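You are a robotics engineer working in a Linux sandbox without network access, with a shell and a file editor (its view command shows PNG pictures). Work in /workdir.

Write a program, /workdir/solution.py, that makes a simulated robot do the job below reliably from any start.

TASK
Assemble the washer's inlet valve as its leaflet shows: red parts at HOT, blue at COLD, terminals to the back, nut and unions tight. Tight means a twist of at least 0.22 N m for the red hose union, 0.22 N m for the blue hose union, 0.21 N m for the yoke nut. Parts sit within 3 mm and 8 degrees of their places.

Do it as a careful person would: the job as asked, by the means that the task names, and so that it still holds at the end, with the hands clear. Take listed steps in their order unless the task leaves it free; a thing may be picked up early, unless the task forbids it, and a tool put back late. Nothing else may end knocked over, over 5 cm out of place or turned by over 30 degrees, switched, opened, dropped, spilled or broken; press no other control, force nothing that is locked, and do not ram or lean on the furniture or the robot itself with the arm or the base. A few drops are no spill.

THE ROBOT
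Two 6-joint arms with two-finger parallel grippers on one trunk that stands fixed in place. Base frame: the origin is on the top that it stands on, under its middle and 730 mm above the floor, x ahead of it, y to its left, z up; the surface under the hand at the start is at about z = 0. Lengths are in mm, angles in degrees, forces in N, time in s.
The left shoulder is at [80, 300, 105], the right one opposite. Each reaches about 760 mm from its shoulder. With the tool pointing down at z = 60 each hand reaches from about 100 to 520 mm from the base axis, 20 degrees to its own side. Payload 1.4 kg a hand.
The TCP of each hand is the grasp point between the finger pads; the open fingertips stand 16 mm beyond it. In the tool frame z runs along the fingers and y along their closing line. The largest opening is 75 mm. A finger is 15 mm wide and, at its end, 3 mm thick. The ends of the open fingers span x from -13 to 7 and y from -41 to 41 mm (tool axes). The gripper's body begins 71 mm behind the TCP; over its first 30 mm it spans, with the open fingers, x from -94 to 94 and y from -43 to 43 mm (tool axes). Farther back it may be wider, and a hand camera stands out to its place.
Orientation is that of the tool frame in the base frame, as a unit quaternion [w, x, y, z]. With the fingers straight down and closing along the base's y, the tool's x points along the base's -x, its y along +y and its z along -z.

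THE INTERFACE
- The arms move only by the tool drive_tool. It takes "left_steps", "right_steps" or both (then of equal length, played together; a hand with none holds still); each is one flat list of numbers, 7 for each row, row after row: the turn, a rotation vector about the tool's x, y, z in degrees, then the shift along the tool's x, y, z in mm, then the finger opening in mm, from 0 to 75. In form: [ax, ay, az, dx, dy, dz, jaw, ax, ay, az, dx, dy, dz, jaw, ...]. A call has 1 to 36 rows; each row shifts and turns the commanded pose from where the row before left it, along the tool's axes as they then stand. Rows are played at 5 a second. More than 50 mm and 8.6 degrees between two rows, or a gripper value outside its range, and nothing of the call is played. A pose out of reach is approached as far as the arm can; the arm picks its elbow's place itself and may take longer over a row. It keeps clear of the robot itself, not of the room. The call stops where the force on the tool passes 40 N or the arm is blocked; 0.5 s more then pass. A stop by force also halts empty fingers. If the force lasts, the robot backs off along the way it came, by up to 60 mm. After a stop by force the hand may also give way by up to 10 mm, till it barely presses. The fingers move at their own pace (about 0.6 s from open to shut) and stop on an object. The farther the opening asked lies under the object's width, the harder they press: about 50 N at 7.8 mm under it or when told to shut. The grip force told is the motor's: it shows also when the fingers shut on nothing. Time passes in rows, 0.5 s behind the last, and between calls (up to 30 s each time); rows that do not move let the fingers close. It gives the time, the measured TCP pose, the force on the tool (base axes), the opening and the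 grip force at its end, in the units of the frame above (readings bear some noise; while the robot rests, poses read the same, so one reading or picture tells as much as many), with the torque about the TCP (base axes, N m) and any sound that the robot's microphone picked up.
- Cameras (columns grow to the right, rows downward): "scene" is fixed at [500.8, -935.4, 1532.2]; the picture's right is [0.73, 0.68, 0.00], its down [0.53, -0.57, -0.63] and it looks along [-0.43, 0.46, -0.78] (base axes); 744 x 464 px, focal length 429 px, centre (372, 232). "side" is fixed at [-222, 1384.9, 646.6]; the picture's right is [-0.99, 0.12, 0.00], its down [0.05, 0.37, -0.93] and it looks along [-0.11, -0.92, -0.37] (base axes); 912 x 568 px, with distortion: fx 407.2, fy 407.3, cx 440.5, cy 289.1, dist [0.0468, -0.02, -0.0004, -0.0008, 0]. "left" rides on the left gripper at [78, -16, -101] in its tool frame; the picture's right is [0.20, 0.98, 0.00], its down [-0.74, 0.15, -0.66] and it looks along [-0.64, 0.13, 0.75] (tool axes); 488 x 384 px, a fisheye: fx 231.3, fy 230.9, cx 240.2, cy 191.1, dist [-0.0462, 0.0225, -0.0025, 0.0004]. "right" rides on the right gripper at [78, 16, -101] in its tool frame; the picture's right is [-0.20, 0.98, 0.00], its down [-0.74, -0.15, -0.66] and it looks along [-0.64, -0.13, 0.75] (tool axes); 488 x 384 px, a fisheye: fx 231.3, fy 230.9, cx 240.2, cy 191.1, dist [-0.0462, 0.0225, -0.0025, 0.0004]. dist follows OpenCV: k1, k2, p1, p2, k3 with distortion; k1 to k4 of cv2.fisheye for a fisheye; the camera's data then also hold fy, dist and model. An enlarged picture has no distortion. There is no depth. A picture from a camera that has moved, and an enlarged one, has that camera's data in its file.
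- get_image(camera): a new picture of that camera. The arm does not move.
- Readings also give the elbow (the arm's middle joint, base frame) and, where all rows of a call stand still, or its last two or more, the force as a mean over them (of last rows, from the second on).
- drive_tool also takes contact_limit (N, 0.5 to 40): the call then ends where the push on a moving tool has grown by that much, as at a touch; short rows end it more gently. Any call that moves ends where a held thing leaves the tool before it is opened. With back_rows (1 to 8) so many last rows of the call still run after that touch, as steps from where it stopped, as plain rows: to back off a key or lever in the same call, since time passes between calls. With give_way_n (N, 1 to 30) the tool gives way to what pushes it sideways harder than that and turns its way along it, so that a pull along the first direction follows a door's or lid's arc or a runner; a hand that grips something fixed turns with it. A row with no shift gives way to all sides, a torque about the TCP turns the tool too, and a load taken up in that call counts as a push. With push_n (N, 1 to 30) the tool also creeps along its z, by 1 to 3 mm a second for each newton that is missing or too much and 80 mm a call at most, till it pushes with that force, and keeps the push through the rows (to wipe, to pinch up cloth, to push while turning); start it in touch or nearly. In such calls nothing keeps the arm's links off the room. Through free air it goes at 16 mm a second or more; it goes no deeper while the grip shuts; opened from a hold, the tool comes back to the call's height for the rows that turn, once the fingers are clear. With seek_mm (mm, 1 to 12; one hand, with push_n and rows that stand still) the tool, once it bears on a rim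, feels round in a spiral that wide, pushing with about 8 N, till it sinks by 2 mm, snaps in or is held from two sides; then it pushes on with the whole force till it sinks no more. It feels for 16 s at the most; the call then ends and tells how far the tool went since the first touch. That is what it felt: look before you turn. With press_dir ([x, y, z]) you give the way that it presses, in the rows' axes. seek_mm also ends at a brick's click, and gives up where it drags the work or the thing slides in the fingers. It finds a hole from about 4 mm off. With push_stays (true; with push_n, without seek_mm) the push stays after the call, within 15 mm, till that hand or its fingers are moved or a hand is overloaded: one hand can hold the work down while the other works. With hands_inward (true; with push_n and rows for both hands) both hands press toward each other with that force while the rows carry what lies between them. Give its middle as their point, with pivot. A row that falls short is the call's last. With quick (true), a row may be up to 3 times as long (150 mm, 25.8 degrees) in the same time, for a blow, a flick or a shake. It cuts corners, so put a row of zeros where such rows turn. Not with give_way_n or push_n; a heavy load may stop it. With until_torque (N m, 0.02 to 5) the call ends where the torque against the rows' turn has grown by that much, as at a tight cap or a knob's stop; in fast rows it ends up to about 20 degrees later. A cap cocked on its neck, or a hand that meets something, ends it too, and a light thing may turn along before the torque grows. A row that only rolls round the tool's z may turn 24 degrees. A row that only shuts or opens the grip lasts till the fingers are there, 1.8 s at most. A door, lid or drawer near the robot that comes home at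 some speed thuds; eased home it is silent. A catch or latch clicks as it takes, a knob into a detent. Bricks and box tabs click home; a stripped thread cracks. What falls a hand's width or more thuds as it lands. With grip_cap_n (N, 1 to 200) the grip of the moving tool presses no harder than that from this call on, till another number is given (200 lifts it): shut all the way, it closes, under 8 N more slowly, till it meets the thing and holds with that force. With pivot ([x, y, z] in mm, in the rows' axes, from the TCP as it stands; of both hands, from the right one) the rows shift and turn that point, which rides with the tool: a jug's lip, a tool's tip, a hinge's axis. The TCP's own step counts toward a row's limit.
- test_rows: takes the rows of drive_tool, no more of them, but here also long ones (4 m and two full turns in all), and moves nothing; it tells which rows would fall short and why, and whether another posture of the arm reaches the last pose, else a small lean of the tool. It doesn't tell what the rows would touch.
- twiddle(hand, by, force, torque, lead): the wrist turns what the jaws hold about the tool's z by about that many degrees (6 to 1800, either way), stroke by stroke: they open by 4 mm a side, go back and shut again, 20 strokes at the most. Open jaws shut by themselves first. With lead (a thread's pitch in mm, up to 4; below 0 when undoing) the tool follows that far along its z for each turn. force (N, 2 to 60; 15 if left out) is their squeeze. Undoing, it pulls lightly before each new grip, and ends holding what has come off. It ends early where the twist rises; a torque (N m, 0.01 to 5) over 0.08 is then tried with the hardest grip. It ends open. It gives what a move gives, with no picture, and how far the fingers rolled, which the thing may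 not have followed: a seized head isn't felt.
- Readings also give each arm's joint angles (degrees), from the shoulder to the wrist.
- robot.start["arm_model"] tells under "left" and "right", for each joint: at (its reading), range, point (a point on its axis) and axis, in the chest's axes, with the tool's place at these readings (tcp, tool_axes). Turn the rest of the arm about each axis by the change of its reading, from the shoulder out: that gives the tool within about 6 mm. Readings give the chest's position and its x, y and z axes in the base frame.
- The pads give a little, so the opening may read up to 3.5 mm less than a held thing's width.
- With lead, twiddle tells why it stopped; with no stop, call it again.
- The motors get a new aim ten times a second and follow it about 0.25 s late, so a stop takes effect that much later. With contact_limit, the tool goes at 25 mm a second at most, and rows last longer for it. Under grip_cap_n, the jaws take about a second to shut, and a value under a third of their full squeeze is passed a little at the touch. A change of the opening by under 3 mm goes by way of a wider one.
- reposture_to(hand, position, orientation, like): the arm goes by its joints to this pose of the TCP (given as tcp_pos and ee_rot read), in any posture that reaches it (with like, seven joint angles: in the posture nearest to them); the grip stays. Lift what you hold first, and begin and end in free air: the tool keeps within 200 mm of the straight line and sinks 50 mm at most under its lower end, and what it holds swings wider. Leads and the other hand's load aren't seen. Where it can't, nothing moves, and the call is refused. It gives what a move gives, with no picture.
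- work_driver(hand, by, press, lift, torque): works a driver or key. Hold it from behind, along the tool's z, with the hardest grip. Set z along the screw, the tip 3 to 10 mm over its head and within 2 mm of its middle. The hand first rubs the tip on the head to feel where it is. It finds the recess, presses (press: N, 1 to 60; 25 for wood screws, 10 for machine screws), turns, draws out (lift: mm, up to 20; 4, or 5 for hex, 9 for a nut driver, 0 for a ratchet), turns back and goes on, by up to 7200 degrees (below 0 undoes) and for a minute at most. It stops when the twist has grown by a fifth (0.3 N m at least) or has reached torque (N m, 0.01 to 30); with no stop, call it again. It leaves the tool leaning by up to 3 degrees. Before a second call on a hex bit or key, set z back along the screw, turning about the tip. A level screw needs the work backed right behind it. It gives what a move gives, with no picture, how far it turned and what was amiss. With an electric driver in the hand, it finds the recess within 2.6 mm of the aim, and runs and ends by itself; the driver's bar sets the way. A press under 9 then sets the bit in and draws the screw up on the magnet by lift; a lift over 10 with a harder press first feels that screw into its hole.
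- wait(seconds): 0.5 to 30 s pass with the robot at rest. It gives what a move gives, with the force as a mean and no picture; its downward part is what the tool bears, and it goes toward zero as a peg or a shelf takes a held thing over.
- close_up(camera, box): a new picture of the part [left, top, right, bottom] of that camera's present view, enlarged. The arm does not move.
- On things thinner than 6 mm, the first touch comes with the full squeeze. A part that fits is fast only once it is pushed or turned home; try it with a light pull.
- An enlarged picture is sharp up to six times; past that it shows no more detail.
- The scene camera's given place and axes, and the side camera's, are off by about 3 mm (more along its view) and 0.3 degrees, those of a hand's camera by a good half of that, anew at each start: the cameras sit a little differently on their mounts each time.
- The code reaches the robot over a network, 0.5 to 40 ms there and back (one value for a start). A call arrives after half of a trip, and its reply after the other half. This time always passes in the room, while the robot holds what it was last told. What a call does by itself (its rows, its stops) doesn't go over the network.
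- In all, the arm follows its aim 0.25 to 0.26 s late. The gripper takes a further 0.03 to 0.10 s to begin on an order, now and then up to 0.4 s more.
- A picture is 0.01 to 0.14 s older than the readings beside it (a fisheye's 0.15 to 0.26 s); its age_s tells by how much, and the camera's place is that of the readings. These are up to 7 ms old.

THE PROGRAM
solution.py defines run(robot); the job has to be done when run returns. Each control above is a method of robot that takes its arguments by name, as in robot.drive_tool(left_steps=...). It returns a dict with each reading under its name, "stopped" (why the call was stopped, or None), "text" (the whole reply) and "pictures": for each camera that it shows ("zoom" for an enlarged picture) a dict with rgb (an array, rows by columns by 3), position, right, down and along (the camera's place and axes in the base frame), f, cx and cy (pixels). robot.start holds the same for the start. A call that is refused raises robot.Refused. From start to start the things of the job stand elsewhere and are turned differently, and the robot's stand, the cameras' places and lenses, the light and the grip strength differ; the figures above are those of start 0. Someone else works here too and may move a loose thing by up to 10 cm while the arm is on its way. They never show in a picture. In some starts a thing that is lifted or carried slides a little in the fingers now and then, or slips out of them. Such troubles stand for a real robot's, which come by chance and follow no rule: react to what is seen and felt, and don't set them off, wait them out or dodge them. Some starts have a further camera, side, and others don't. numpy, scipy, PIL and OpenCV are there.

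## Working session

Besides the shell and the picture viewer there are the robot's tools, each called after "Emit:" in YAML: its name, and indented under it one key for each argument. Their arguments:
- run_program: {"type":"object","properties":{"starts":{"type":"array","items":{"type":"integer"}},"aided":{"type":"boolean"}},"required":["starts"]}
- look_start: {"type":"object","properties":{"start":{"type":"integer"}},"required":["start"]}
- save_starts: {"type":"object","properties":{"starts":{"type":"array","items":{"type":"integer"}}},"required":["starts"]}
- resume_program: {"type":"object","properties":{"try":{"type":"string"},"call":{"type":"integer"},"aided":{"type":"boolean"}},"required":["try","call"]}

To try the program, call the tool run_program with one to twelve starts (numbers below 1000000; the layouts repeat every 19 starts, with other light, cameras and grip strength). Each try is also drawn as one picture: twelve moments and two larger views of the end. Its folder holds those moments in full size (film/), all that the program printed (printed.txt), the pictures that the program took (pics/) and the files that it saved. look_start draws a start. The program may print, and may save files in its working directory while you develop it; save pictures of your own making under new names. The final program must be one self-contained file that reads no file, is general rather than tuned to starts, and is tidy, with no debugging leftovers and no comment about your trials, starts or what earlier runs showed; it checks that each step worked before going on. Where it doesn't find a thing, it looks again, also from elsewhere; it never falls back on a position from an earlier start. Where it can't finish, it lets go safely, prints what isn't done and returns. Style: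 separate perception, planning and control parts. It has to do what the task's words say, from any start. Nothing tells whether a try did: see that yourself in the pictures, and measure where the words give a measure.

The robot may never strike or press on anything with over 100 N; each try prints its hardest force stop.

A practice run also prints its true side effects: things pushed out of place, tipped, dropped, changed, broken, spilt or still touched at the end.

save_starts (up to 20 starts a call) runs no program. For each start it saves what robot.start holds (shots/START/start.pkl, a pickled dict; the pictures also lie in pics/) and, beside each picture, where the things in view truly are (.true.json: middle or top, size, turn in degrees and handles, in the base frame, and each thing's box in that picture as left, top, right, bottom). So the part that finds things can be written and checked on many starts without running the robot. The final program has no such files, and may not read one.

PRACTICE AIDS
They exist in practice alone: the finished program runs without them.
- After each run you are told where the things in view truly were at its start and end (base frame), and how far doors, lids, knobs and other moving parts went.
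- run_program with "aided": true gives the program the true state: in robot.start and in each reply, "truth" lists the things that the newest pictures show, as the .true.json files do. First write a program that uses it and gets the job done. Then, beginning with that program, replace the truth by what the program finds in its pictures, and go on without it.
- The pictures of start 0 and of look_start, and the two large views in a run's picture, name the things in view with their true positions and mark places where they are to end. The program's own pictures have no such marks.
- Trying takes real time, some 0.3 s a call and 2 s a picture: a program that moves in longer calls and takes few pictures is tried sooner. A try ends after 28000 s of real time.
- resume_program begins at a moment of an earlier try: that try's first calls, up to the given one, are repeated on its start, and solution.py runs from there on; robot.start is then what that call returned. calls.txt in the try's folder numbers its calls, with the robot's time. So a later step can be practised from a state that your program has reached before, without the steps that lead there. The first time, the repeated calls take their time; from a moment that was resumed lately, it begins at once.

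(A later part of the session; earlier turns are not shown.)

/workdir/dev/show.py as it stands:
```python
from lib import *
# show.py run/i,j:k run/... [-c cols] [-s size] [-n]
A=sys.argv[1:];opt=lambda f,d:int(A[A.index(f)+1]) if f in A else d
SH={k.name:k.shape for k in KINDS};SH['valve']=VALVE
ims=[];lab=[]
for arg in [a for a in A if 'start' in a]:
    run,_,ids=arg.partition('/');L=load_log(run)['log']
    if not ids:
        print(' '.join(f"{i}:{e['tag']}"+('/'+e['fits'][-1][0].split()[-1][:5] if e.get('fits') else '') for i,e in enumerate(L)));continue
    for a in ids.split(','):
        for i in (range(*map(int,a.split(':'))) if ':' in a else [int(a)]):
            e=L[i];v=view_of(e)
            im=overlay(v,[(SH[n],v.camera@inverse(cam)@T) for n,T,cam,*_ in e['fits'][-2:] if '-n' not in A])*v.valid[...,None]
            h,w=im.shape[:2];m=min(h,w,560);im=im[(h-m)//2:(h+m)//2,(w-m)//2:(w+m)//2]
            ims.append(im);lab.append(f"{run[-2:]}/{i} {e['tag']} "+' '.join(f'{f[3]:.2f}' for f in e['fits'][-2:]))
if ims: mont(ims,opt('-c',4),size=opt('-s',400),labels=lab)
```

```bash
cd /workdir; for s in 395 15 34 6 10; do echo "--- $s"; grep -E "FAKE|survey done|^==|^[a-z]" runs/047_start$s/out.txt | cut -c1-170; done; echo; grep -v -E "^    (fit get_b|anchor)|recognise .* None|things" runs/047_start18/out.txt | sed -n '/diaphragm at COLD/,$p' | cut -c1-220 | head -120
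```

```text
--- 395
   FAKE strainer 0.4 [195.56 130.53  14.49]
   survey done; missing [] 16 call 96 t 130.8 real 214 cpu 56 pics 62 MB 284
== diaphragm at HOT call 96 t 130.8 real 214 cpu 56 pics 62 MB 284
== diaphragm at COLD call 126 t 179.7 real 283 cpu 67 pics 74 MB 284
== strainer at HOT call 154 t 209.2 real 317 cpu 70 pics 83 MB 284
strainer at HOT: it is not where it was
   survey done; missing [] 16 call 203 t 310.2 real 414 cpu 92 pics 92 MB 291
   survey done; missing [] 16 call 203 t 310.2 real 414 cpu 92 pics 92 MB 291
   survey done; missing [] 16 call 203 t 310.2 real 414 cpu 92 pics 92 MB 291
   survey done; missing [] 16 call 203 t 310.2 real 414 cpu 92 pics 92 MB 291
== strainer at HOT call 203 t 310.2 real 414 cpu 92 pics 92 MB 291
== strainer at COLD call 252 t 383.3 real 493 cpu 107 pics 106 MB 291
end call 286 t 428.3 real 544 cpu 116 pics 117 MB 291
--- 15
   FAKE strainer 0.4 [196.08 128.33  14.32]
   survey done; missing [] 16 call 108 t 145.3 real 232 cpu 59 pics 70 MB 286
== diaphragm at HOT call 108 t 145.3 real 232 cpu 59 pics 70 MB 286
== diaphragm at COLD call 141 t 200.2 real 310 cpu 77 pics 83 MB 286
== strainer at HOT call 168 t 229.3 real 343 cpu 79 pics 92 MB 286
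strainer at HOT: the grip failed
   survey done; missing [] 16 call 213 t 310.1 real 428 cpu 96 pics 102 MB 290
   survey done; missing [] 16 call 213 t 310.1 real 428 cpu 96 pics 102 MB 290
   survey done; missing [] 16 call 213 t 310.1 real 428 cpu 96 pics 102 MB 290
   survey done; missing [] 16 call 213 t 310.1 real 428 cpu 96 pics 102 MB 290
== strainer at HOT call 213 t 310.1 real 428 cpu 96 pics 102 MB 290
== strainer at COLD call 266 t 405.2 real 553 cpu 124 pics 115 MB 290
end call 298 t 450.1 real 600 cpu 132 pics 125 MB 290
--- 34
   FAKE strainer 0.95 [195.76 130.03  14.3 ]
   survey done; missing ['diaphragm'] 15 call 128 t 179.0 real 280 cpu 75 pics 88 MB 286
== diaphragm at HOT call 128 t 179.0 real 280 cpu 75 pics 88 MB 286
== diaphragm at COLD call 162 t 223.5 real 334 cpu 79 pics 99 MB 286
   survey done; missing ['diaphragm'] 15 call 252 t 324.4 real 480 cpu 118 pics 168 MB 289
   survey done; missing ['diaphragm'] 15 call 356 t 441.7 real 642 cpu 159 pics 250 MB 291
   survey done; missing [] 16 call 426 t 543.5 real 793 cpu 220 pics 306 MB 291
== strainer at HOT call 458 t 591.6 real 850 cpu 227 pics 318 MB 291
strainer at HOT: it does not sit in its place
== strainer at HOT call 512 t 674.6 real 943 cpu 244 pics 332 MB 291
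== strainer at COLD call 512 t 674.6 real 943 cpu 244 pics 332 MB 291
end call 542 t 714.2 real 976 cpu 249 pics 341 MB 291
--- 6
   FAKE strainer 0.57 [ 375.35 -316.09   20.91]
   survey done; missing ['diaphragm'] 15 call 144 t 202.3 real 328 cpu 99 pics 102 MB 290
== diaphragm at HOT call 144 t 202.3 real 328 cpu 99 pics 102 MB 290
diaphragm at HOT: the grip failed
   survey done; missing ['diaphragm'] 15 call 183 t 267.2 real 391 cpu 107 pics 113 MB 290
   survey done; missing ['diaphragm'] 15 call 225 t 301.7 real 460 cpu 128 pics 148 MB 291
   survey done; missing ['diaphragm'] 15 call 356 t 425.7 real 663 cpu 189 pics 260 MB 294
   survey done; missing ['diaphragm'] 15 call 500 t 556.3 real 867 cpu 249 pics 383 MB 296
   survey done; missing [] 16 call 575 t 673.2 real 1027 cpu 321 pics 444 MB 296
== diaphragm at HOT call 575 t 673.2 real 1027 cpu 321 pics 444 MB 296
== diaphragm at COLD call 605 t 712.2 real 1065 cpu 325 pics 453 MB 296
diaphragm at COLD: stopped in row 2 (right hand): the held thing left the tool; the commanded pose is now the measured one
   survey done; missing [] 16 call 624 t 749.1 real 1109 cpu 341 pics 460 MB 298
   survey done; missing [] 16 call 624 t 749.1 real 1109 cpu 341 pics 460 MB 298
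   survey done; missing [] 16 call 624 t 749.1 real 1109 cpu 341 pics 460 MB 298
   survey done; missing [] 16 call 624 t 749.1 real 1109 cpu 341 pics 460 MB 298
== diaphragm at COLD call 624 t 749.1 real 1109 cpu 341 pics 460 MB 298
diaphragm at COLD: the grip failed
   survey done; missing [] 16 call 642 t 773.0 real 1132 cpu 345 pics 465 MB 298
   survey done; missing [] 16 call 642 t 773.0 real 1132 cpu 345 pics 465 MB 298
   survey done; missing [] 16 call 642 t 773.0 real 1132 cpu 345 pics 465 MB 298
   survey done; missing [] 16 call 642 t 773.0 real 1132 cpu 345 pics 465 MB 298
== diaphragm at COLD call 642 t 773.0 real 1132 cpu 345 pics 465 MB 298
== strainer at HOT call 671 t 806.5 real 1176 cpu 350 pics 474 MB 298
== strainer at COLD call 698 t 838.3 real 1218 cpu 355 pics 483 MB 298
end call 733 t 882.9 real 1269 cpu 362 pics 494 MB 298
--- 10
   FAKE strainer 0.57 [ 278.17 -192.33   20.42]
   survey done; missing [] 17 call 150 t 208.9 real 344 cpu 102 pics 107 MB 286
== diaphragm at HOT call 150 t 208.9 real 344 cpu 102 pics 107 MB 286
diaphragm at HOT: it is not where it was
   survey done; missing [] 16 call 160 t 223.4 real 359 cpu 107 pics 111 MB 294
   survey done; missing [] 16 call 167 t 230.7 real 371 cpu 110 pics 116 MB 294
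   survey done; missing [] 16 call 235 t 301.8 real 479 cpu 139 pics 167 MB 294
   survey done; missing [] 16 call 235 t 301.8 real 479 cpu 139 pics 167 MB 294
   survey done; missing [] 17 call 310 t 402.6 real 652 cpu 205 pics 230 MB 294
== diaphragm at HOT call 310 t 402.6 real 652 cpu 205 pics 230 MB 294
== diaphragm at COLD call 376 t 517.5 real 764 cpu 222 pics 246 MB 294
== strainer at HOT call 404 t 554.7 real 804 cpu 229 pics 256 MB 294
== strainer at COLD call 433 t 590.9 real 844 cpu 239 pics 266 MB 294
end call 469 t 638.0 real 887 cpu 247 pics 276 MB 294

== diaphragm at COLD call 130 t 179.4 real 264 cpu 63 pics 77 MB 288
   plan right staging at [ 194. -362.    8.] tilt 37 lean 40 stroke 0.0 [-48.   4. 133.  59. -24. -15.] [ 73.  10. 130.  45.  33. -76.]
      [133] drive_tool right hand out of reach, approached as far as the arm can: row 10 (row 10: joint 4 at its end (1 is at the shoulder); short by 13.0 mm and 2.0 degrees)
diaphragm at COLD: it is not where it was
    recognise 79 [ 186. -358.   22.] ('diaphragm', array([ 192.5, -360.6,    8.2]), 36, 0.64) 1.0s
   survey done; missing [] 16 call 138 t 191.1 real 277 cpu 65 pics 80 MB 289
   survey done; missing [] 16 call 138 t 191.1 real 277 cpu 65 pics 80 MB 289
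   survey done; missing [] 16 call 138 t 191.1 real 277 cpu 65 pics 80 MB 289
   survey done; missing [] 16 call 138 t 191.1 real 277 cpu 65 pics 80 MB 289
== diaphragm at COLD call 138 t 191.1 real 277 cpu 65 pics 80 MB 289
   plan right staging at [ 193. -361.    8.] tilt 36 lean 60 stroke 0 [-21.  13. 124.  66.  -2. -13.] [ 18.  -2. 136.  39. -27.  87.]
    recognise 80 [ 188. -360.   15.] ('diaphragm', array([ 166.4, -351.5,    2.6]), 1, 0.62) 0.7s
   plan right final at [ 166. -351.    3.] tilt 1 lean 10 stroke 0.0 [-42. -14. 141.  58.  -6.  28.] [ 15.  33.  77.  67. -12.  89.]
   plan right final at [ 166. -351.    3.] tilt 1 lean 10 stroke 0.0 [-42. -14. 141.  58.  -6.  28.] [ 15.  33.  77.  67. -12.  89.]
diaphragm at COLD: it is not where it was
    recognise 83 [ 125. -336.   22.] ('diaphragm', array([ 119.2, -333.2,    0.1]), 0, 0.59) 0.1s
   survey done; missing [] 16 call 151 t 211.7 real 299 cpu 71 pics 84 MB 297
   survey done; missing [] 16 call 151 t 211.7 real 299 cpu 71 pics 84 MB 297
   survey done; missing [] 16 call 151 t 211.7 real 299 cpu 71 pics 84 MB 297
   survey done; missing [] 16 call 151 t 211.7 real 299 cpu 71 pics 84 MB 297
== diaphragm at COLD call 151 t 211.7 real 299 cpu 71 pics 84 MB 297
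diaphragm at COLD: there is no way to take it
    recognise 85 [ 125. -333.   22.] ('diaphragm', array([ 119.8, -332.4,    0.9]), 0, 0.7) 0.1s
   survey done; missing [] 16 call 157 t 219.9 real 308 cpu 75 pics 86 MB 298
   survey done; missing [] 16 call 157 t 219.9 real 308 cpu 75 pics 86 MB 298
   survey done; missing [] 16 call 157 t 219.9 real 308 cpu 75 pics 86 MB 298
   survey done; missing [] 16 call 157 t 219.9 real 308 cpu 75 pics 86 MB 298
== diaphragm at COLD call 157 t 219.9 real 308 cpu 75 pics 86 MB 298
diaphragm at COLD: there is no way to take it
    recognise 87 [ 124. -333.   22.] ('diaphragm', array([ 119.7, -332.7,    0.6]), 1, 0.67) 0.2s
   survey done; missing [] 16 call 163 t 228.3 real 318 cpu 79 pics 88 MB 298
    recognise 89 [ 124. -331.   22.] ('diaphragm', array([ 119. , -333. ,    0.9]), 1, 0.69) 0.1s
    recognise 91 [ 123. -332.   22.] ('diaphragm', array([ 119.7, -332.9,    1.4]), 0, 0.75) 0.2s
   survey done; missing [] 16 call 169 t 233.8 real 326 cpu 81 pics 92 MB 298
   survey done; missing [] 16 call 169 t 233.8 real 326 cpu 81 pics 92 MB 298
   survey done; missing [] 16 call 169 t 233.8 real 326 cpu 81 pics 92 MB 298
== diaphragm at COLD call 169 t 233.8 real 326 cpu 81 pics 92 MB 298
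diaphragm at COLD: there is no way to take it
    recognise 93 [ 125. -333.   22.] ('diaphragm', array([ 119.2, -333.4,    0.4]), 0, 0.62) 0.1s
   survey done; missing [] 16 call 172 t 239.5 real 335 cpu 85 pics 94 MB 298
    recognise 95 [ 124. -332.   22.] ('diaphragm', array([ 119. , -333.6,    0.7]), 0, 0.6) 0.1s
    recognise 97 [ 126. -330.   22.] ('diaphragm', array([ 120.5, -332.9,    0.9]), 0, 0.71) 0.3s
   survey done; missing [] 16 call 178 t 244.1 real 341 cpu 87 pics 98 MB 298
    recognise 116 [ 125. -331.   22.] ('diaphragm', array([ 120. , -333.3,    0.9]), 0, 0.7) 0.3s
   survey done; missing [] 16 call 234 t 309.0 real 430 cpu 107 pics 137 MB 298
   survey done; missing [] 16 call 234 t 309.0 real 430 cpu 107 pics 137 MB 298
    recognise 138 [ 126. -330.   22.] ('diaphragm', array([ 119.3, -334.2,   -0.1]), 0, 0.61) 2.2s
    recognise 139 [ 292. -491.   22.] ('strainer', array([ 297.6, -472.4,   13.5]), 0, 0.44) 6.8s
    recognise 140 [ 305. -485.   22.] ('strainer', array([ 297.2, -472. ,   13.8]), 0, 0.49) 2.7s
    recognise 142 [ 141. -307.   22.] ('diaphragm', array([ 119. , -334.1,    0.1]), 0, 0.62) 1.4s
    recognise 143 [ 361. -434.   22.] ('red hose union', array([ 377.7, -445.2,   11.7]), 0, 0.71) 1.3s
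    recognise 144 [ 292. -265.   22.] ('hose washer', array([ 278.8, -277.8,   19.5]), 0, 0.65) 0.6s
    recognise 146 [ 488. -265.   22.] ('plunger', array([ 479. , -258.9,   11.4]), 0, 0.49) 5.0s
    recognise 147 [ 383. -355.   22.] ('plunger guide', array([ 409. , -373.5,   11.2]), 0, 0.64) 0.6s
    recognise 148 [ 292. -189.   22.] ('yoke nut', array([ 277.1, -188.6,   11. ]), 0, 0.85) 1.9s
    recognise 151 [ 483. -439.   22.] ('red coil', array([ 474.1, -414.3,   10.6]), 0, 0.82) 3.2s
    recognise 153 [ 465. -107.   56.] ('strainer', array([501.2, -88.4,  16.1]), 40, 0.42) 3.7s
    recognise 161 [273. -52.  22.] ('coil yoke', array([275.6, -10.6,  19.8]), 0, 0.84) 1.9s
    recognise 163 [523. 120.  22.] ('strainer', array([517.3, 100.1,  13.2]), 0, 0.53) 2.5s
    recognise 165 [336. 177.  22.] ('blue hose union', array([335.7, 170.9,  11.7]), 0, 0.72) 1.7s
    recognise 168 [ 117. -333.   22.] ('diaphragm', array([ 118.4, -331.1,    1.3]), 0, 0.82) 0.2s
    recognise 183 [ 125. -326.   22.] ('diaphragm', array([ 121. , -332.9,    0.1]), 0, 0.62) 0.1s
    recognise 185 [317. 286.  22.] ('blue coil', array([333.2, 300.6,  13.7]), 1, 0.76) 1.3s
    recognise 186 [300. 116.  22.] ('hose washer', array([289.5, 105.3,  20.4]), 0, 0.79) 0.5s
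    recognise 188 [447. 261.  22.] ('plunger', array([436.4, 254.2,  12.3]), 0, 0.74) 0.1s
    recognise 193 [396. 318.  22.] ('plunger guide', array([411.7, 318.9,  12.4]), 0, 0.75) 0.3s
   survey done; missing [] 17 call 317 t 414.3 real 606 cpu 166 pics 205 MB 298
== diaphragm at COLD call 317 t 414.3 real 606 cpu 166 pics 205 MB 298
diaphragm at COLD: there is no way to take it
    recognise 206 [ 120. -332.   22.] ('diaphragm', array([ 118.4, -331.4,    1.3]), 0, 0.69) 0.1s
   survey done; missing [] 17 call 321 t 425.4 real 618 cpu 170 pics 207 MB 300
    recognise 208 [ 120. -330.   22.] ('diaphragm', array([ 118.1, -331.7,    0.5]), 0, 0.72) 0.1s
    recognise 211 [ 123. -333.   22.] ('diaphragm', array([ 118.2, -332.6,    1.2]), 1, 0.75) 0.1s
   survey done; missing [] 17 call 328 t 430.1 real 625 cpu 172 pics 212 MB 300
    recognise 213 [ 126. -333.   22.] ('diaphragm', array([ 119.2, -333.4,    0.3]), 0, 0.61) 0.1s
    recognise 232 [ 118. -333.   22.] ('diaphragm', array([ 118.1, -331.4,    0.8]), 0, 0.71) 0.2s
   survey done; missing [] 17 call 411 t 519.9 real 745 cpu 205 pics 277 MB 300
   survey done; missing [] 17 call 411 t 519.9 real 745 cpu 205 pics 277 MB 300
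    recognise 278 [ 370. -454.   22.] ('red hose union', array([ 376.6, -445.7,   12. ]), 0, 0.6) 1.7s
    recognise 279 [ 303. -479.   22.] ('strainer', array([ 295.9, -473.5,   11.9]), 0, 0.53) 2.2s
    recognise 281 [ 416. -379.   22.] ('plunger guide', array([ 408.3, -374.6,   11.4]), 0, 0.62) 0.2s
    recognise 282 [ 504. -407.   22.] ('red coil', array([ 473.2, -415.4,   10.3]), 0, 0.75) 2.2s
    recognise 287 [ 122. -337.   22.] ('diaphragm', array([ 117.1, -332.6,    0.6]), 0, 0.64) 1.4s
    recognise 288 [ 269. -285.   22.] ('hose washer', array([ 277.1, -277.2,   19.7]), 0, 0.75) 1.5s
    recognise 291 [ 276. -191.   22.] ('yoke nut', array([ 278.2, -188.3,   12.3]), 0, 0.72) 1.8s
    recognise 292 [275. -52.  22.] ('coil yoke', array([276.9, -12.3,  20.7]), 0, 0.86) 1.5s
    recognise 295 [ 128. -331.   22.] ('diaphragm', array([ 119.3, -334.2,   -0.1]), 0, 0.62) 0.1s
    recognise 302 [ 485. -263.   22.] ('plunger', array([ 481.1, -259.3,   11.8]), 0, 0.58) 0.2s
    recognise 311 [512.  93.  22.] ('strainer', array([519.1,  99.5,  13.2]), 0, 0.52) 1.6s
    recognise 326 [331. 172.  22.] ('blue hose union', array([338. , 172.1,  10.9]), 0, 0.77) 0.9s
    recognise 327 [346. 288.  22.] ('blue coil', array([334. , 300.9,  14. ]), 0, 0.8) 0.8s
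    recognise 328 [441. 260.  22.] ('plunger', array([437.5, 255.2,  11.8]), 0, 0.55) 0.2s
    recognise 329 [413. 332.  22.] ('plunger guide', array([412.6, 319.6,  12.9]), 0, 0.68) 0.6s
    recognise 338 [287. 121.  22.] ('hose washer', array([289. , 104.2,  20.1]), 0, 0.85) 0.2s
   survey done; missing [] 17 call 499 t 633.5 real 901 cpu 261 pics 347 MB 300
== diaphragm at COLD call 499 t 633.5 real 901 cpu 261 pics 347 MB 300
diaphragm at COLD: there is no way to take it
    recognise 348 [ 120. -333.   22.] ('diaphragm', array([ 117.9, -331.1,    1.7]), 0, 0.83) 0.1s
   survey done; missing [] 17 call 503 t 642.7 real 910 cpu 266 pics 349 MB 303
    recognise 350 [ 121. -333.   22.] ('diaphragm', array([ 118. , -332.4,    1.5]), 0, 0.83) 0.1s
    recognise 353 [ 116. -331.   22.] ('diaphragm', array([ 117.8, -332.2,    1. ]), 0, 0.72) 0.1s
   survey done; missing [] 17 call 511 t 647.6 real 920 cpu 269 pics 355 MB 304
    recognise 356 [ 127. -332.   22.] ('diaphragm', array([ 119.2, -333.3,   -0. ]), 0, 0.61) 0.2s
    recognise 359 [ 143. -308.   22.] ('diaphragm', array([ 119.1, -333.4,    0. ]), 0, 0.62) 0.1s
    recognise 373 [ 127. -329.   22.] ('diaphragm', array([ 119. , -334.7,   -0.1]), 0, 0.6) 0.1s
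    recognise 374 [ 140. -296.   22.] ('diaphragm', array([ 119.1, -334.8,    0. ]), 0, 0.67) 0.1s
    recognise 395 [270.  57.  22.] ('diaphragm', array([282.4,  64.3,  21.3]), 44, 0.36) 0.7s
   survey done; missing [] 18 call 599 t 737.4 real 1039 cpu 305 pics 426 MB 304
   survey done; missing [] 18 call 599 t 737.4 real 1039 cpu 305 pics 426 MB 304
    recognise 427 [ 376. -442.   22.] ('red hose union', array([ 378. , -444.6,   11.2]), 0, 0.64) 0.7s
    recognise 428 [ 418. -383.   22.] ('plunger guide', array([ 409.5, -373. ,   12. ]), 0, 0.62) 0.2s
    recognise 429 [ 304. -477.   22.] ('strainer', array([ 297.7, -472.1,   13.1]), 1, 0.52) 2.1s
    recognise 430 [ 454. -401.   22.] ('red coil', array([ 474.5, -413.7,   10.4]), 0, 0.79) 1.0s
    recognise 434 [ 487. -257.   22.] ('plunger', array([ 479.2, -259.1,   12. ]), 0, 0.51) 2.6s
    recognise 439 [ 125. -336.   22.] ('diaphragm', array([ 117.7, -333.2,    0.3]), 0, 0.66) 1.2s
    recognise 442 [ 279. -192.   22.] ('yoke nut', array([ 278.6, -187.6,   12. ]), 0, 0.81) 1.7s
    recognise 443 [276. -52.  22.] ('coil yoke', array([279.5, -11. ,  14.7]), 0, 0.62) 1.5s
    recognise 445 [509.  88.  22.] ('strainer', array([519.1,  98.8,  12. ]), 0, 0.52) 1.4s
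    recognise 455 [338. 176.  22.] ('blue hose union', array([338.5, 171.1,  12.4]), 0, 0.74) 1.2s
    recognise 457 [305. 102.  22.] ('hose washer', array([290.3, 104.8,  20.4]), 0, 0.8) 0.2s
```

```bash
cd /workdir; sed -n '/diaphragm at COLD call 130/,/no way to take/p' runs/047_start18/out.txt | grep -v things | cut -c1-250; sed -n 128,152p runs/047_start18/calls.txt; cd dev; python3 show.py 047_start18/77:85 -c 4 -s 420
```

```text
== diaphragm at COLD call 130 t 179.4 real 264 cpu 63 pics 77 MB 288
   plan right staging at [ 194. -362.    8.] tilt 37 lean 40 stroke 0.0 [-48.   4. 133.  59. -24. -15.] [ 73.  10. 130.  45.  33. -76.]
      [133] drive_tool right hand out of reach, approached as far as the arm can: row 10 (row 10: joint 4 at its end (1 is at the shoulder); short by 13.0 mm and 2.0 degrees)
    recognise 77 [ 190. -362.   14.] None 0.1s
diaphragm at COLD: it is not where it was
    recognise 79 [ 186. -358.   22.] ('diaphragm', array([ 192.5, -360.6,    8.2]), 36, 0.64) 1.0s
   survey done; missing [] 16 call 138 t 191.1 real 277 cpu 65 pics 80 MB 289
   survey done; missing [] 16 call 138 t 191.1 real 277 cpu 65 pics 80 MB 289
   survey done; missing [] 16 call 138 t 191.1 real 277 cpu 65 pics 80 MB 289
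   survey done; missing [] 16 call 138 t 191.1 real 277 cpu 65 pics 80 MB 289
== diaphragm at COLD call 138 t 191.1 real 277 cpu 65 pics 80 MB 289
   plan right staging at [ 193. -361.    8.] tilt 36 lean 60 stroke 0 [-21.  13. 124.  66.  -2. -13.] [ 18.  -2. 136.  39. -27.  87.]
    recognise 80 [ 188. -360.   15.] ('diaphragm', array([ 166.4, -351.5,    2.6]), 1, 0.62) 0.7s
   plan right final at [ 166. -351.    3.] tilt 1 lean 10 stroke 0.0 [-42. -14. 141.  58.  -6.  28.] [ 15.  33.  77.  67. -12.  89.]
   plan right final at [ 166. -351.    3.] tilt 1 lean 10 stroke 0.0 [-42. -14. 141.  58.  -6.  28.] [ 15.  33.  77.  67. -12.  89.]
    recognise 81 [ 166. -352.   10.] None 1.1s
diaphragm at COLD: it is not where it was
    recognise 83 [ 125. -336.   22.] ('diaphragm', array([ 119.2, -333.2,    0.1]), 0, 0.59) 0.1s
   survey done; missing [] 16 call 151 t 211.7 real 299 cpu 71 pics 84 MB 297
   survey done; missing [] 16 call 151 t 211.7 real 299 cpu 71 pics 84 MB 297
   survey done; missing [] 16 call 151 t 211.7 real 299 cpu 71 pics 84 MB 297
   survey done; missing [] 16 call 151 t 211.7 real 299 cpu 71 pics 84 MB 297
== diaphragm at COLD call 151 t 211.7 real 299 cpu 71 pics 84 MB 297
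diaphragm at COLD: there is no way to take it
128 179.4 s drive_tool
129 179.4 s close_up
130 179.5 s close_up
131 183.4 s drive_tool
132 184.8 s drive_tool
133 187.3 s drive_tool
134 187.3 s close_up
135 188.5 s drive_tool
136 191.1 s drive_tool
137 191.2 s close_up
138 191.5 s close_up
139 195.6 s drive_tool
140 197.4 s drive_tool
141 197.4 s close_up
142 201.3 s drive_tool
143 203.9 s drive_tool
144 203.9 s close_up
145 205.3 s drive_tool
146 206.7 s drive_tool
147 209.4 s drive_tool
148 210.4 s drive_tool
149 211.7 s drive_tool
150 211.8 s close_up
151 212.1 s close_up
152 216.4 s drive_tool
```

View /tmp/m.png

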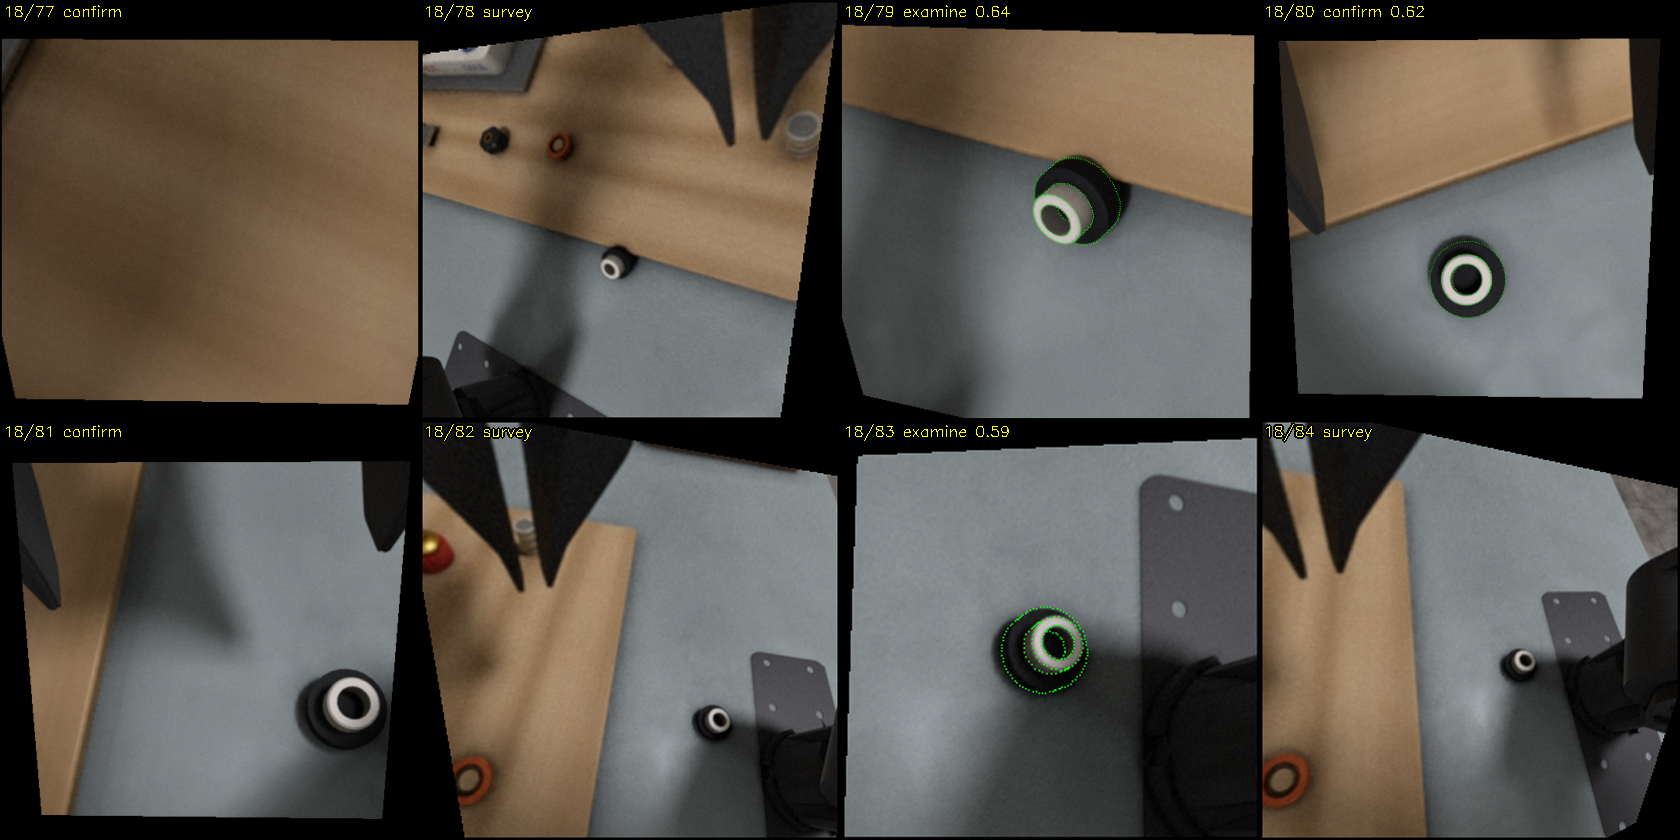

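```bash
cd /workdir; sed -n '1,/^def search_points/p' src/h_planning.py; cat src/i_transfers.py
```

```text
# =============================================================================
# Planning: free space
# =============================================================================

TALLEST_LOOSE = 62.0


@lru_cache(maxsize=None)
def hand_clouds(side, opening):
    """Points on the fingers, and on the rest of the hand with its camera."""
    tips = fingers(opening)
    near, far = tips.cloud(2.5), tips.cloud(6)
    return (np.vstack([tips.vertices, near[near[:, 2] > 2], far]),
            np.vstack([PALM.vertices, PALM.cloud(12), CAMERAS[side].vertices, CAMERAS[side].cloud(10)]))


def hand_clearance(relief, side, tools, opening, headroom=np.inf):
    tips, body = hand_clouds(side, round(opening))
    return np.minimum(relief.clearance(tools, tips, headroom), 1.5 * relief.clearance(tools, body) - 4)


def between(a, b):
    """Joint readings from one posture to another, in small steps."""
    return np.linspace(a, b, int(np.abs(b - a).max() / 1.5) + 2)


def comes_clear(room, margin):
    """Whether the room along a path never falls short of a margin, unless it does at first and grows from there."""
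    return room[-1] >= margin and np.all(room >= np.minimum(np.maximum.accumulate(room), margin))


def plan_route(arm, goal, opening, relief):
    """Joint readings over the start and over a goal, between which the hand clears everything; or None.

    The hand rises as it is, and takes on the new opening as it crosses over.
    """
    ends = np.array([arm.q, goal])
    tools, load = arm.tool_at(ends), arm.load_cloud()
    tips = np.vstack([fingers(arm.jaw).vertices, fingers(opening).vertices, load])

    def leg(a, b, openings):
        path = arm.tool_at(between(a, b))
        room = np.min([relief.clearance(path, load), *(hand_clearance(relief, arm.side, path, width) for width in openings)], 0)
        return path, room, norm(np.diff(path[:, :3, 3], axis=0)) @ (1 + np.maximum(18 - room[1:], 0) ** 2 / 10)

    def route(heights):
        lifts = np.maximum(heights - apply(tools, tips)[..., 2].min(1), 0)
        above = np.where(lifts[:, None] > 1, drawn_in(arm.readings_for(raised(tools, lifts))), ends)
        _, rising, rise = leg(ends[0], above[0], [arm.jaw])
        path, crossing, cross = leg(*above, {arm.jaw, opening})
        _, sinking, sink = leg(above[1], ends[1], [opening])
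        under_way = path[norm(path[:, None, :2, 3] - tools[:, :2, 3]).min(1) > 20]
        clear = comes_clear(rising, 0) and comes_clear(crossing, 5) and min(crossing.min(), sinking.min()) >= 0
        return [(rise + cross + sink, above)] if clear and np.all(apply(under_way, tips)[..., 2] > TALLEST_LOOSE) else []

    levels = [0, *(TALLEST_LOOSE + np.array([8, 25, 45, 70, 100, 140]))]
    for choices in (zip(levels, levels), permutations(levels, 2)):
        routes = [found for heights in choices for found in route(np.array(heights))]
        if routes:
            return min(routes, key=lambda found: found[0])[1]
    return None


def lookouts(arm, point, distances, rolls, leans, cants=(0,)):
    """Tool poses whose camera has a point in the free part of its picture."""
    distance, roll, lean, cant = grid(distances, rolls, leans, cants)
    R = hand_axes(heading(point - arm_base(arm.side)) + roll, lean, cant)
    sight = arm.mount[:3, 3] + np.outer(distance, unit([-0.33, 0.1 * arm.side, 0.94]))
    return pose(point - rotate(R, sight), R)


def usable(arm, tools, relief, margin=12):
    """Which tool poses are within reach and clear of everything."""
    good = (freedom(arm.side, arm.readings_for(tools)) > 3) & (tools[:, 2, 3] > TALLEST_LOOSE + 35)
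    if good.any():
        good[good] = np.min([hand_clearance(relief, arm.side, tools[good], width) for width in (NARROW, WIDE_OPEN)], 0) >= margin
    return good


def watch_post(arm, valve, relief):
    """A tool pose from which an arm sees the seats from its own side and leaves the valve to the other."""
    distance, bearing, rise, yaw, lean, cant = grid([300, 340, 380, 420], [50, 60], [30, 38], range(-10, 60, 10),
                                                    [0, 15, 30], [-20, 0, 20])
    eyes = apply(valve, distance[:, None] * np.c_[-cos(bearing) * cos(rise), arm.side * sin(bearing) * cos(rise), sin(rise)])
    R = hand_axes(heading(valve[:3, 0]) - arm.side * yaw, lean, cant)
    tools = pose(eyes - rotate(R, arm.mount[:3, 3]), R)
    seats = apply(valve, np.column_stack(grid([-55, 55], [-70, 0, 70], [0, 70])))
    hand = apply(inverse(valve) @ tools, np.vstack([PALM.vertices, fingers(NARROW).vertices]))
    apart = (arm.side * hand[..., 1]).min(1)
    good = usable(arm, tools, relief, 18) & arm.sees(tools, seats, NARROW).all(1) & (apart > 175)
    cost = distance - 0.5 * np.minimum(apart, 220) + 0.3 * np.abs(cant) - bearing + rise
    return tools[np.argmin(np.where(good, cost, np.inf))] if good.any() else None


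def hover(arm, tool, relief):
    """A tool pose over another one with the open fingers clear of everything, as far as the arm reaches."""
    lowest = apply(tool, fingers(WIDE_OPEN).vertices)[:, 2].min()
    distances = max(TALLEST_LOOSE + 8 - lowest, 35) + np.array([[0], [20], [45]])
    tools = arm.tool_at(drawn_in(arm.readings_for(backed_off(tool, distances))))
    room = np.minimum(hand_clearance(relief, arm.side, tools, WIDE_OPEN), relief.clearance(tools, FINGERTIP[None]) + 5)
    return tools[np.argmax(np.minimum(room, 8))]


def varied(arm, tools, count):
    """So many of the tool poses, as unlike each other in posture as can be, in the order of a short tour."""
    q = arm.readings_for(tools)
    chosen = [np.argmin(norm(q - arm.q))]
    while len(chosen) < min(count, len(q)):
        chosen.append(np.argmax(norm(q[:, None] - q[chosen]).min(1)))
    tour = [chosen.pop(0)]
    while chosen:
        tour.append(chosen.pop(np.argmin(norm(q[chosen] - q[tour[-1]]))))
    return tools[tour]


def search_points(bench, margin):
# =============================================================================
# Planning: which arm takes a part how, and where to
# =============================================================================

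JAW_PLAY, STROKE_PLAY = 7.0, 18.0
SPINS = np.arange(0, 360, 15)

# grip: the tool's pose in the part's frame; goal: the part's seat if final, else a pose on the board;
# stroke: how far a threaded part can be turned from there in one go.
Transfer = namedtuple('Transfer', 'arm hold grip goal final stroke', defaults=(0,))


def backed_off(tools, distance):
    """Tool poses drawn up along the planes of their finger pads."""
    closing = tools[..., :3, 1]
    return shifted(tools, distance * unit(UP - closing * closing[..., 2:]))


def efforts(arm, holds, tools, relief, lift, play=JAW_PLAY, reserve=2.0):
    """How awkward it is to hold a part at these tool poses, one row for each grip, and to rise from there."""
    lean = 180 - tilt(tools)
    good = (lean < 48) & (np.abs(tools[..., 2, 1]) < sin(30))
    room, clearance = np.full(good.shape, reserve), np.zeros(good.shape)
    good[good] = joint_room(arm.readings_for(tools[good])) > 2
    room[good] = np.min([freedom(arm.side, arm.readings_for(backed_off(tools[good], up))) for up in (0, lift)], 0)
    for hold in set(holds):
        chosen = (room > reserve) & np.array([other == hold for other in holds])[:, None]
        if chosen.any():
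            clearance[chosen] = hand_clearance(relief, arm.side, tools[chosen], hold.width + play, headroom=-0.5)
    drawbacks = np.array([[hold.drawback] for hold in holds])
    with np.errstate(divide='ignore'):
        return 20 / np.maximum(room - reserve, 0) + 6 / np.maximum(clearance - 0.5, 0) + (lean / 20) ** 2 + drawbacks


def seating(arm, step, seat, relief):
    """For each grip: the least effort at the seat, the part's spin there, and the stroke for a thread."""
    kind, lift = step.kind, step.entry - step.drop + 10
    spins = SPINS if step.twist else SPINS[SPINS % kind.period == 0]
    tools = raised(seat, step.drop) @ spin(spins) @ kind.grips[:, None]
    costs = efforts(arm, kind.holds, tools, relief, lift, STROKE_PLAY if step.twist else JAW_PLAY)
    if not step.twist:
        return costs.min(1), spins[costs.argmin(1)], np.zeros(len(costs))
    strokes = np.array([60, 120, 180])
    costs = np.hstack([np.max([np.roll(costs, k, 1) for k in range(stroke // 15 + 1)], 0) + 720 / stroke for stroke in strokes])
    best = costs.argmin(1)
    return costs.min(1) - 6, spins[best % len(spins)], strokes[best // len(spins)]


def free_spots(bench, relief, count):
    """Poses on bare board that both arms reach, with the most room around them."""
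    x, y = grid(np.arange(-190, 0, 6.0), np.arange(-260, 261, 6.0))
    points = apply(bench.board, np.c_[x, y, np.full(len(x), BOARD_TOP - VALVE_TOP)])
    bare = np.uint8(relief.levels[0] == BOARD_TOP)
    room = cv2.distanceTransform(bare, cv2.DIST_L2, 3)[relief.cells(points)]
    reach = np.max([norm(points - arm_base(side)) for side in SIDES.values()], 0)
    merit, spots = np.minimum(room, 45) - 0.1 * np.maximum(reach - 400, 0), []
    for _ in range(count):
        spots.append(points[np.argmax(merit)])
        merit[norm(points - spots[-1]) < 50] = -np.inf
    return pose(np.array(spots))


def set_downs(kind, grips):
    """For each grip, the most upright pose in which the hand can put a part on a level, and its tilt."""
    lean = arctan(grips[:, 2, 0], -grips[:, 2, 2])
    tipped = np.sign(lean) * np.maximum(np.abs(lean) - 35, 0)
    return grounded(kind, pose(R=rotation(grips[:, :3, 1] * -tipped[:, None]))), np.abs(tipped)


def pinches(part):
    """Grips from any side on a part as it lies, good enough to carry it, and their holds."""
    hold, axes = part.kind.holds[-1], hand_axes(*grid(SPINS, range(-45, 46, 15)))
    tips = pose(apply(part.pose, [0, 0, (hold.low + hold.high) / 2]), axes) @ pose([0, 0, 3.5])
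    grips, holds = [], []
    for tool in inverse(part.pose) @ tips @ pose(-FINGERTIP):
        x, y, _ = apply(inverse(tool), part.kind.cloud).T
        y = y[(-22 < x) & (x < 9)]
        grips.append(tool @ pose([0, (y.min() + y.max()) / 2, 0]))
        holds.append(hold._replace(width=2 * np.ceil(np.ptp(y) / 2), exact=False))
    for hold, grip in zip(part.kind.holds, part.kind.grips):
        grips += list(spin(SPINS[SPINS % part.kind.period == 0]) @ grip)
        holds += [hold._replace(exact=False)] * (len(grips) - len(holds))
    return np.array(grips), holds


def with_draws(grips, holds):
    """Some grips as they are and also off centre, so that one finger reaches farther than the hand could."""
    variants = [(grip @ pose([0, draw, 0]), hold._replace(width=hold.width + 2 * abs(draw), drawback=abs(draw) / 8, draw=draw))
                for grip, hold in zip(grips, holds) for draw in (0, -8, 8, -15, 15)
                if hold.width + 2 * abs(draw) + JAW_PLAY <= WIDE_OPEN]
    return np.array([grip for grip, _ in variants]), [hold for _, hold in variants]


class TransferPlanner:
    """Finds the easiest way to a part's seat, or else to a spot on the board from which there is one.

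    The favourite arm is preferred, and after each mishap other grips are.
    """

    def __init__(self, arms, bench, part, step, mishaps, favourite):
        self.arms, self.bench, self.part, self.kind, self.seat = arms, bench, part, part.kind, bench.seat(step)
        self.relief, self.mishaps, self.favourite = Relief(bench.shapes(without=part)), mishaps, favourite
        self.alike = spin(SPINS[SPINS % self.kind.period == 0])
        self.picks = {arm: self.pick_efforts(arm, part.pose) for arm in arms}
        self.seatings = {arm: seating(arm, step, self.seat, self.relief) for arm in arms}
        self.set_down, tipped = set_downs(self.kind, self.kind.grips)
        self.toppling = 4 + (tipped / self.kind.tipping) ** 2 * 30 + 20 * (tipped > 0.8 * self.kind.tipping)
        self.toppling[tipped > max(tilt(part.pose) - 30, 0)] = np.inf

    def best(self):
        """The transfer to begin with, or None."""
        options = []
        for ways, good_enough in ((self.seating, 10), (self.standing_up, 50), (self.moving_over, np.inf)):
            options += ways()
            if min(cost for cost, _ in options) < good_enough:
                return min(options, key=lambda option: option[0] - 5 * (option[1].arm is self.favourite))[1]
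        return None

    def pick_efforts(self, arm, place):
        return efforts(arm, self.kind.holds, place @ self.alike @ self.kind.grips[:, None], self.relief, 40)

    def whims(self, arm, count):
        return 2 * self.mishaps * np.random.default_rng([self.mishaps, self.arms.index(arm)]).random(count)

    def option(self, arm, costs, goals, final):
        """The cost and the transfer of the best grip, given each grip's cost after the pick and its goal."""
        costs = costs + self.picks[arm].min(1) + self.whims(arm, len(costs))
        i = np.argmin(costs)
        spun = self.alike[self.picks[arm][i].argmin()]
        return costs[i], Transfer(arm, self.kind.holds[i], spun @ self.kind.grips[i], goals[i] @ inverse(spun), final,
                                  self.seatings[arm][2][i])

    def seating(self):
        return [self.option(arm, costs, self.seat @ spin(spins), True) for arm, (costs, spins, _) in self.seatings.items()]

    def standing_up(self):
        kind = self.kind
        for spot in free_spots(self.bench, self.relief, 2):
            stands = spot @ spin(SPINS)
            onward = np.min([efforts(arm, kind.holds, stands @ kind.grips[:, None], self.relief, 40) + costs[:, None]
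                             for arm, (costs, _, _) in self.seatings.items()], (0, 1))
            onward = np.tile(onward.reshape(len(self.alike), -1).min(0), len(self.alike))
            for arm in self.arms:
                costs = efforts(arm, kind.holds, stands @ (self.set_down @ kind.grips)[:, None], self.relief, 20) + onward
                yield self.option(arm, costs.min(1) + self.toppling, stands[costs.argmin(1)] @ self.set_down, False)

    def moving_over(self):
        """Laying the part down as it lies now, at a spot and in a heading where it is easier to take."""
        part, (grips, holds) = self.part, with_draws(*pinches(self.part))
        places = free_spots(self.bench, self.relief, 1) @ spin(SPINS[::2]) @ grounded(part.kind, pose(R=part.pose[:3, :3]))
        onward = np.array([min((self.pick_efforts(arm, place).min(1) + np.minimum(self.toppling + 12, costs)).min()
                               for arm, (costs, _, _) in self.seatings.items()) for place in places])
        skew = np.minimum(((90 - angle_between(grips[:, :3, 1], UP)) / 12) ** 2, 15)
        for arm in self.arms:
            picks = efforts(arm, holds, part.pose @ grips[:, None], self.relief, 30, reserve=-1.0 - min(2 * self.mishaps, 5))[:, 0]
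            picks += skew + self.whims(arm, len(skew))
            for i in np.argsort(picks)[:40]:
                costs = picks[i] + efforts(arm, [holds[i]], places[None] @ grips[i], self.relief, 20)[0] + onward + 10
                yield costs.min(), Transfer(arm, holds[i], grips[i], places[costs.argmin()], False)


def plan_squaring(arms, bench, coil):
    """The easiest transfer that turns a coil under the yoke back to its heading, or None."""
    (grips, holds), seat = grips_for([COIL_UNDER_YOKE]), bench.seat(coil.step)
    tools, relief = np.array([coil.pose, seat]) @ grips[:, None], Relief(bench.shapes(without=coil))
    costs = np.array([efforts(arm, holds, tools, relief, 30).max(1) for arm in arms])
    arm, grip = np.unravel_index(costs.argmin(), costs.shape)
    return Transfer(arms[arm], holds[grip], grips[grip], seat, True) if np.isfinite(costs.min()) else None


def plan_set_down(arm, bench, relief):
    """A tool pose that puts the part in the hand on bare board, or None."""
    grip = inverse(arm.load_pose)
    tools = (free_spots(bench, relief, 3)[:, None] @ spin(SPINS) @ set_downs(arm.load.kind, grip[None])[0] @ grip).reshape(-1, 4, 4)
    tools = raised(tools, np.maximum(BOARD_TOP + 0.5 - apply(tools, fingers(arm.opening).vertices)[..., 2].min(1), 0))
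    good = freedom(arm.side, arm.readings_for(np.array([tools, raised(tools, 20)]))).min(0) > 2
    good &= hand_clearance(relief, arm.side, tools, arm.opening + JAW_PLAY, headroom=-2) >= 2
    return tools[np.argmin(np.where(good, norm(arm.readings_for(tools) - arm.q), np.inf))] if good.any() else None


def roomy_opening(arm, tool, width, relief):
    """The widest of some openings round a part that leaves the fingers clear of its neighbours."""
    for play in (28, 20, 13):
        if hand_clearance(relief, arm.side, tool[None], width + play + 6, headroom=-0.5)[0] > 0:
            return width + play
    return width + JAW_PLAY
```

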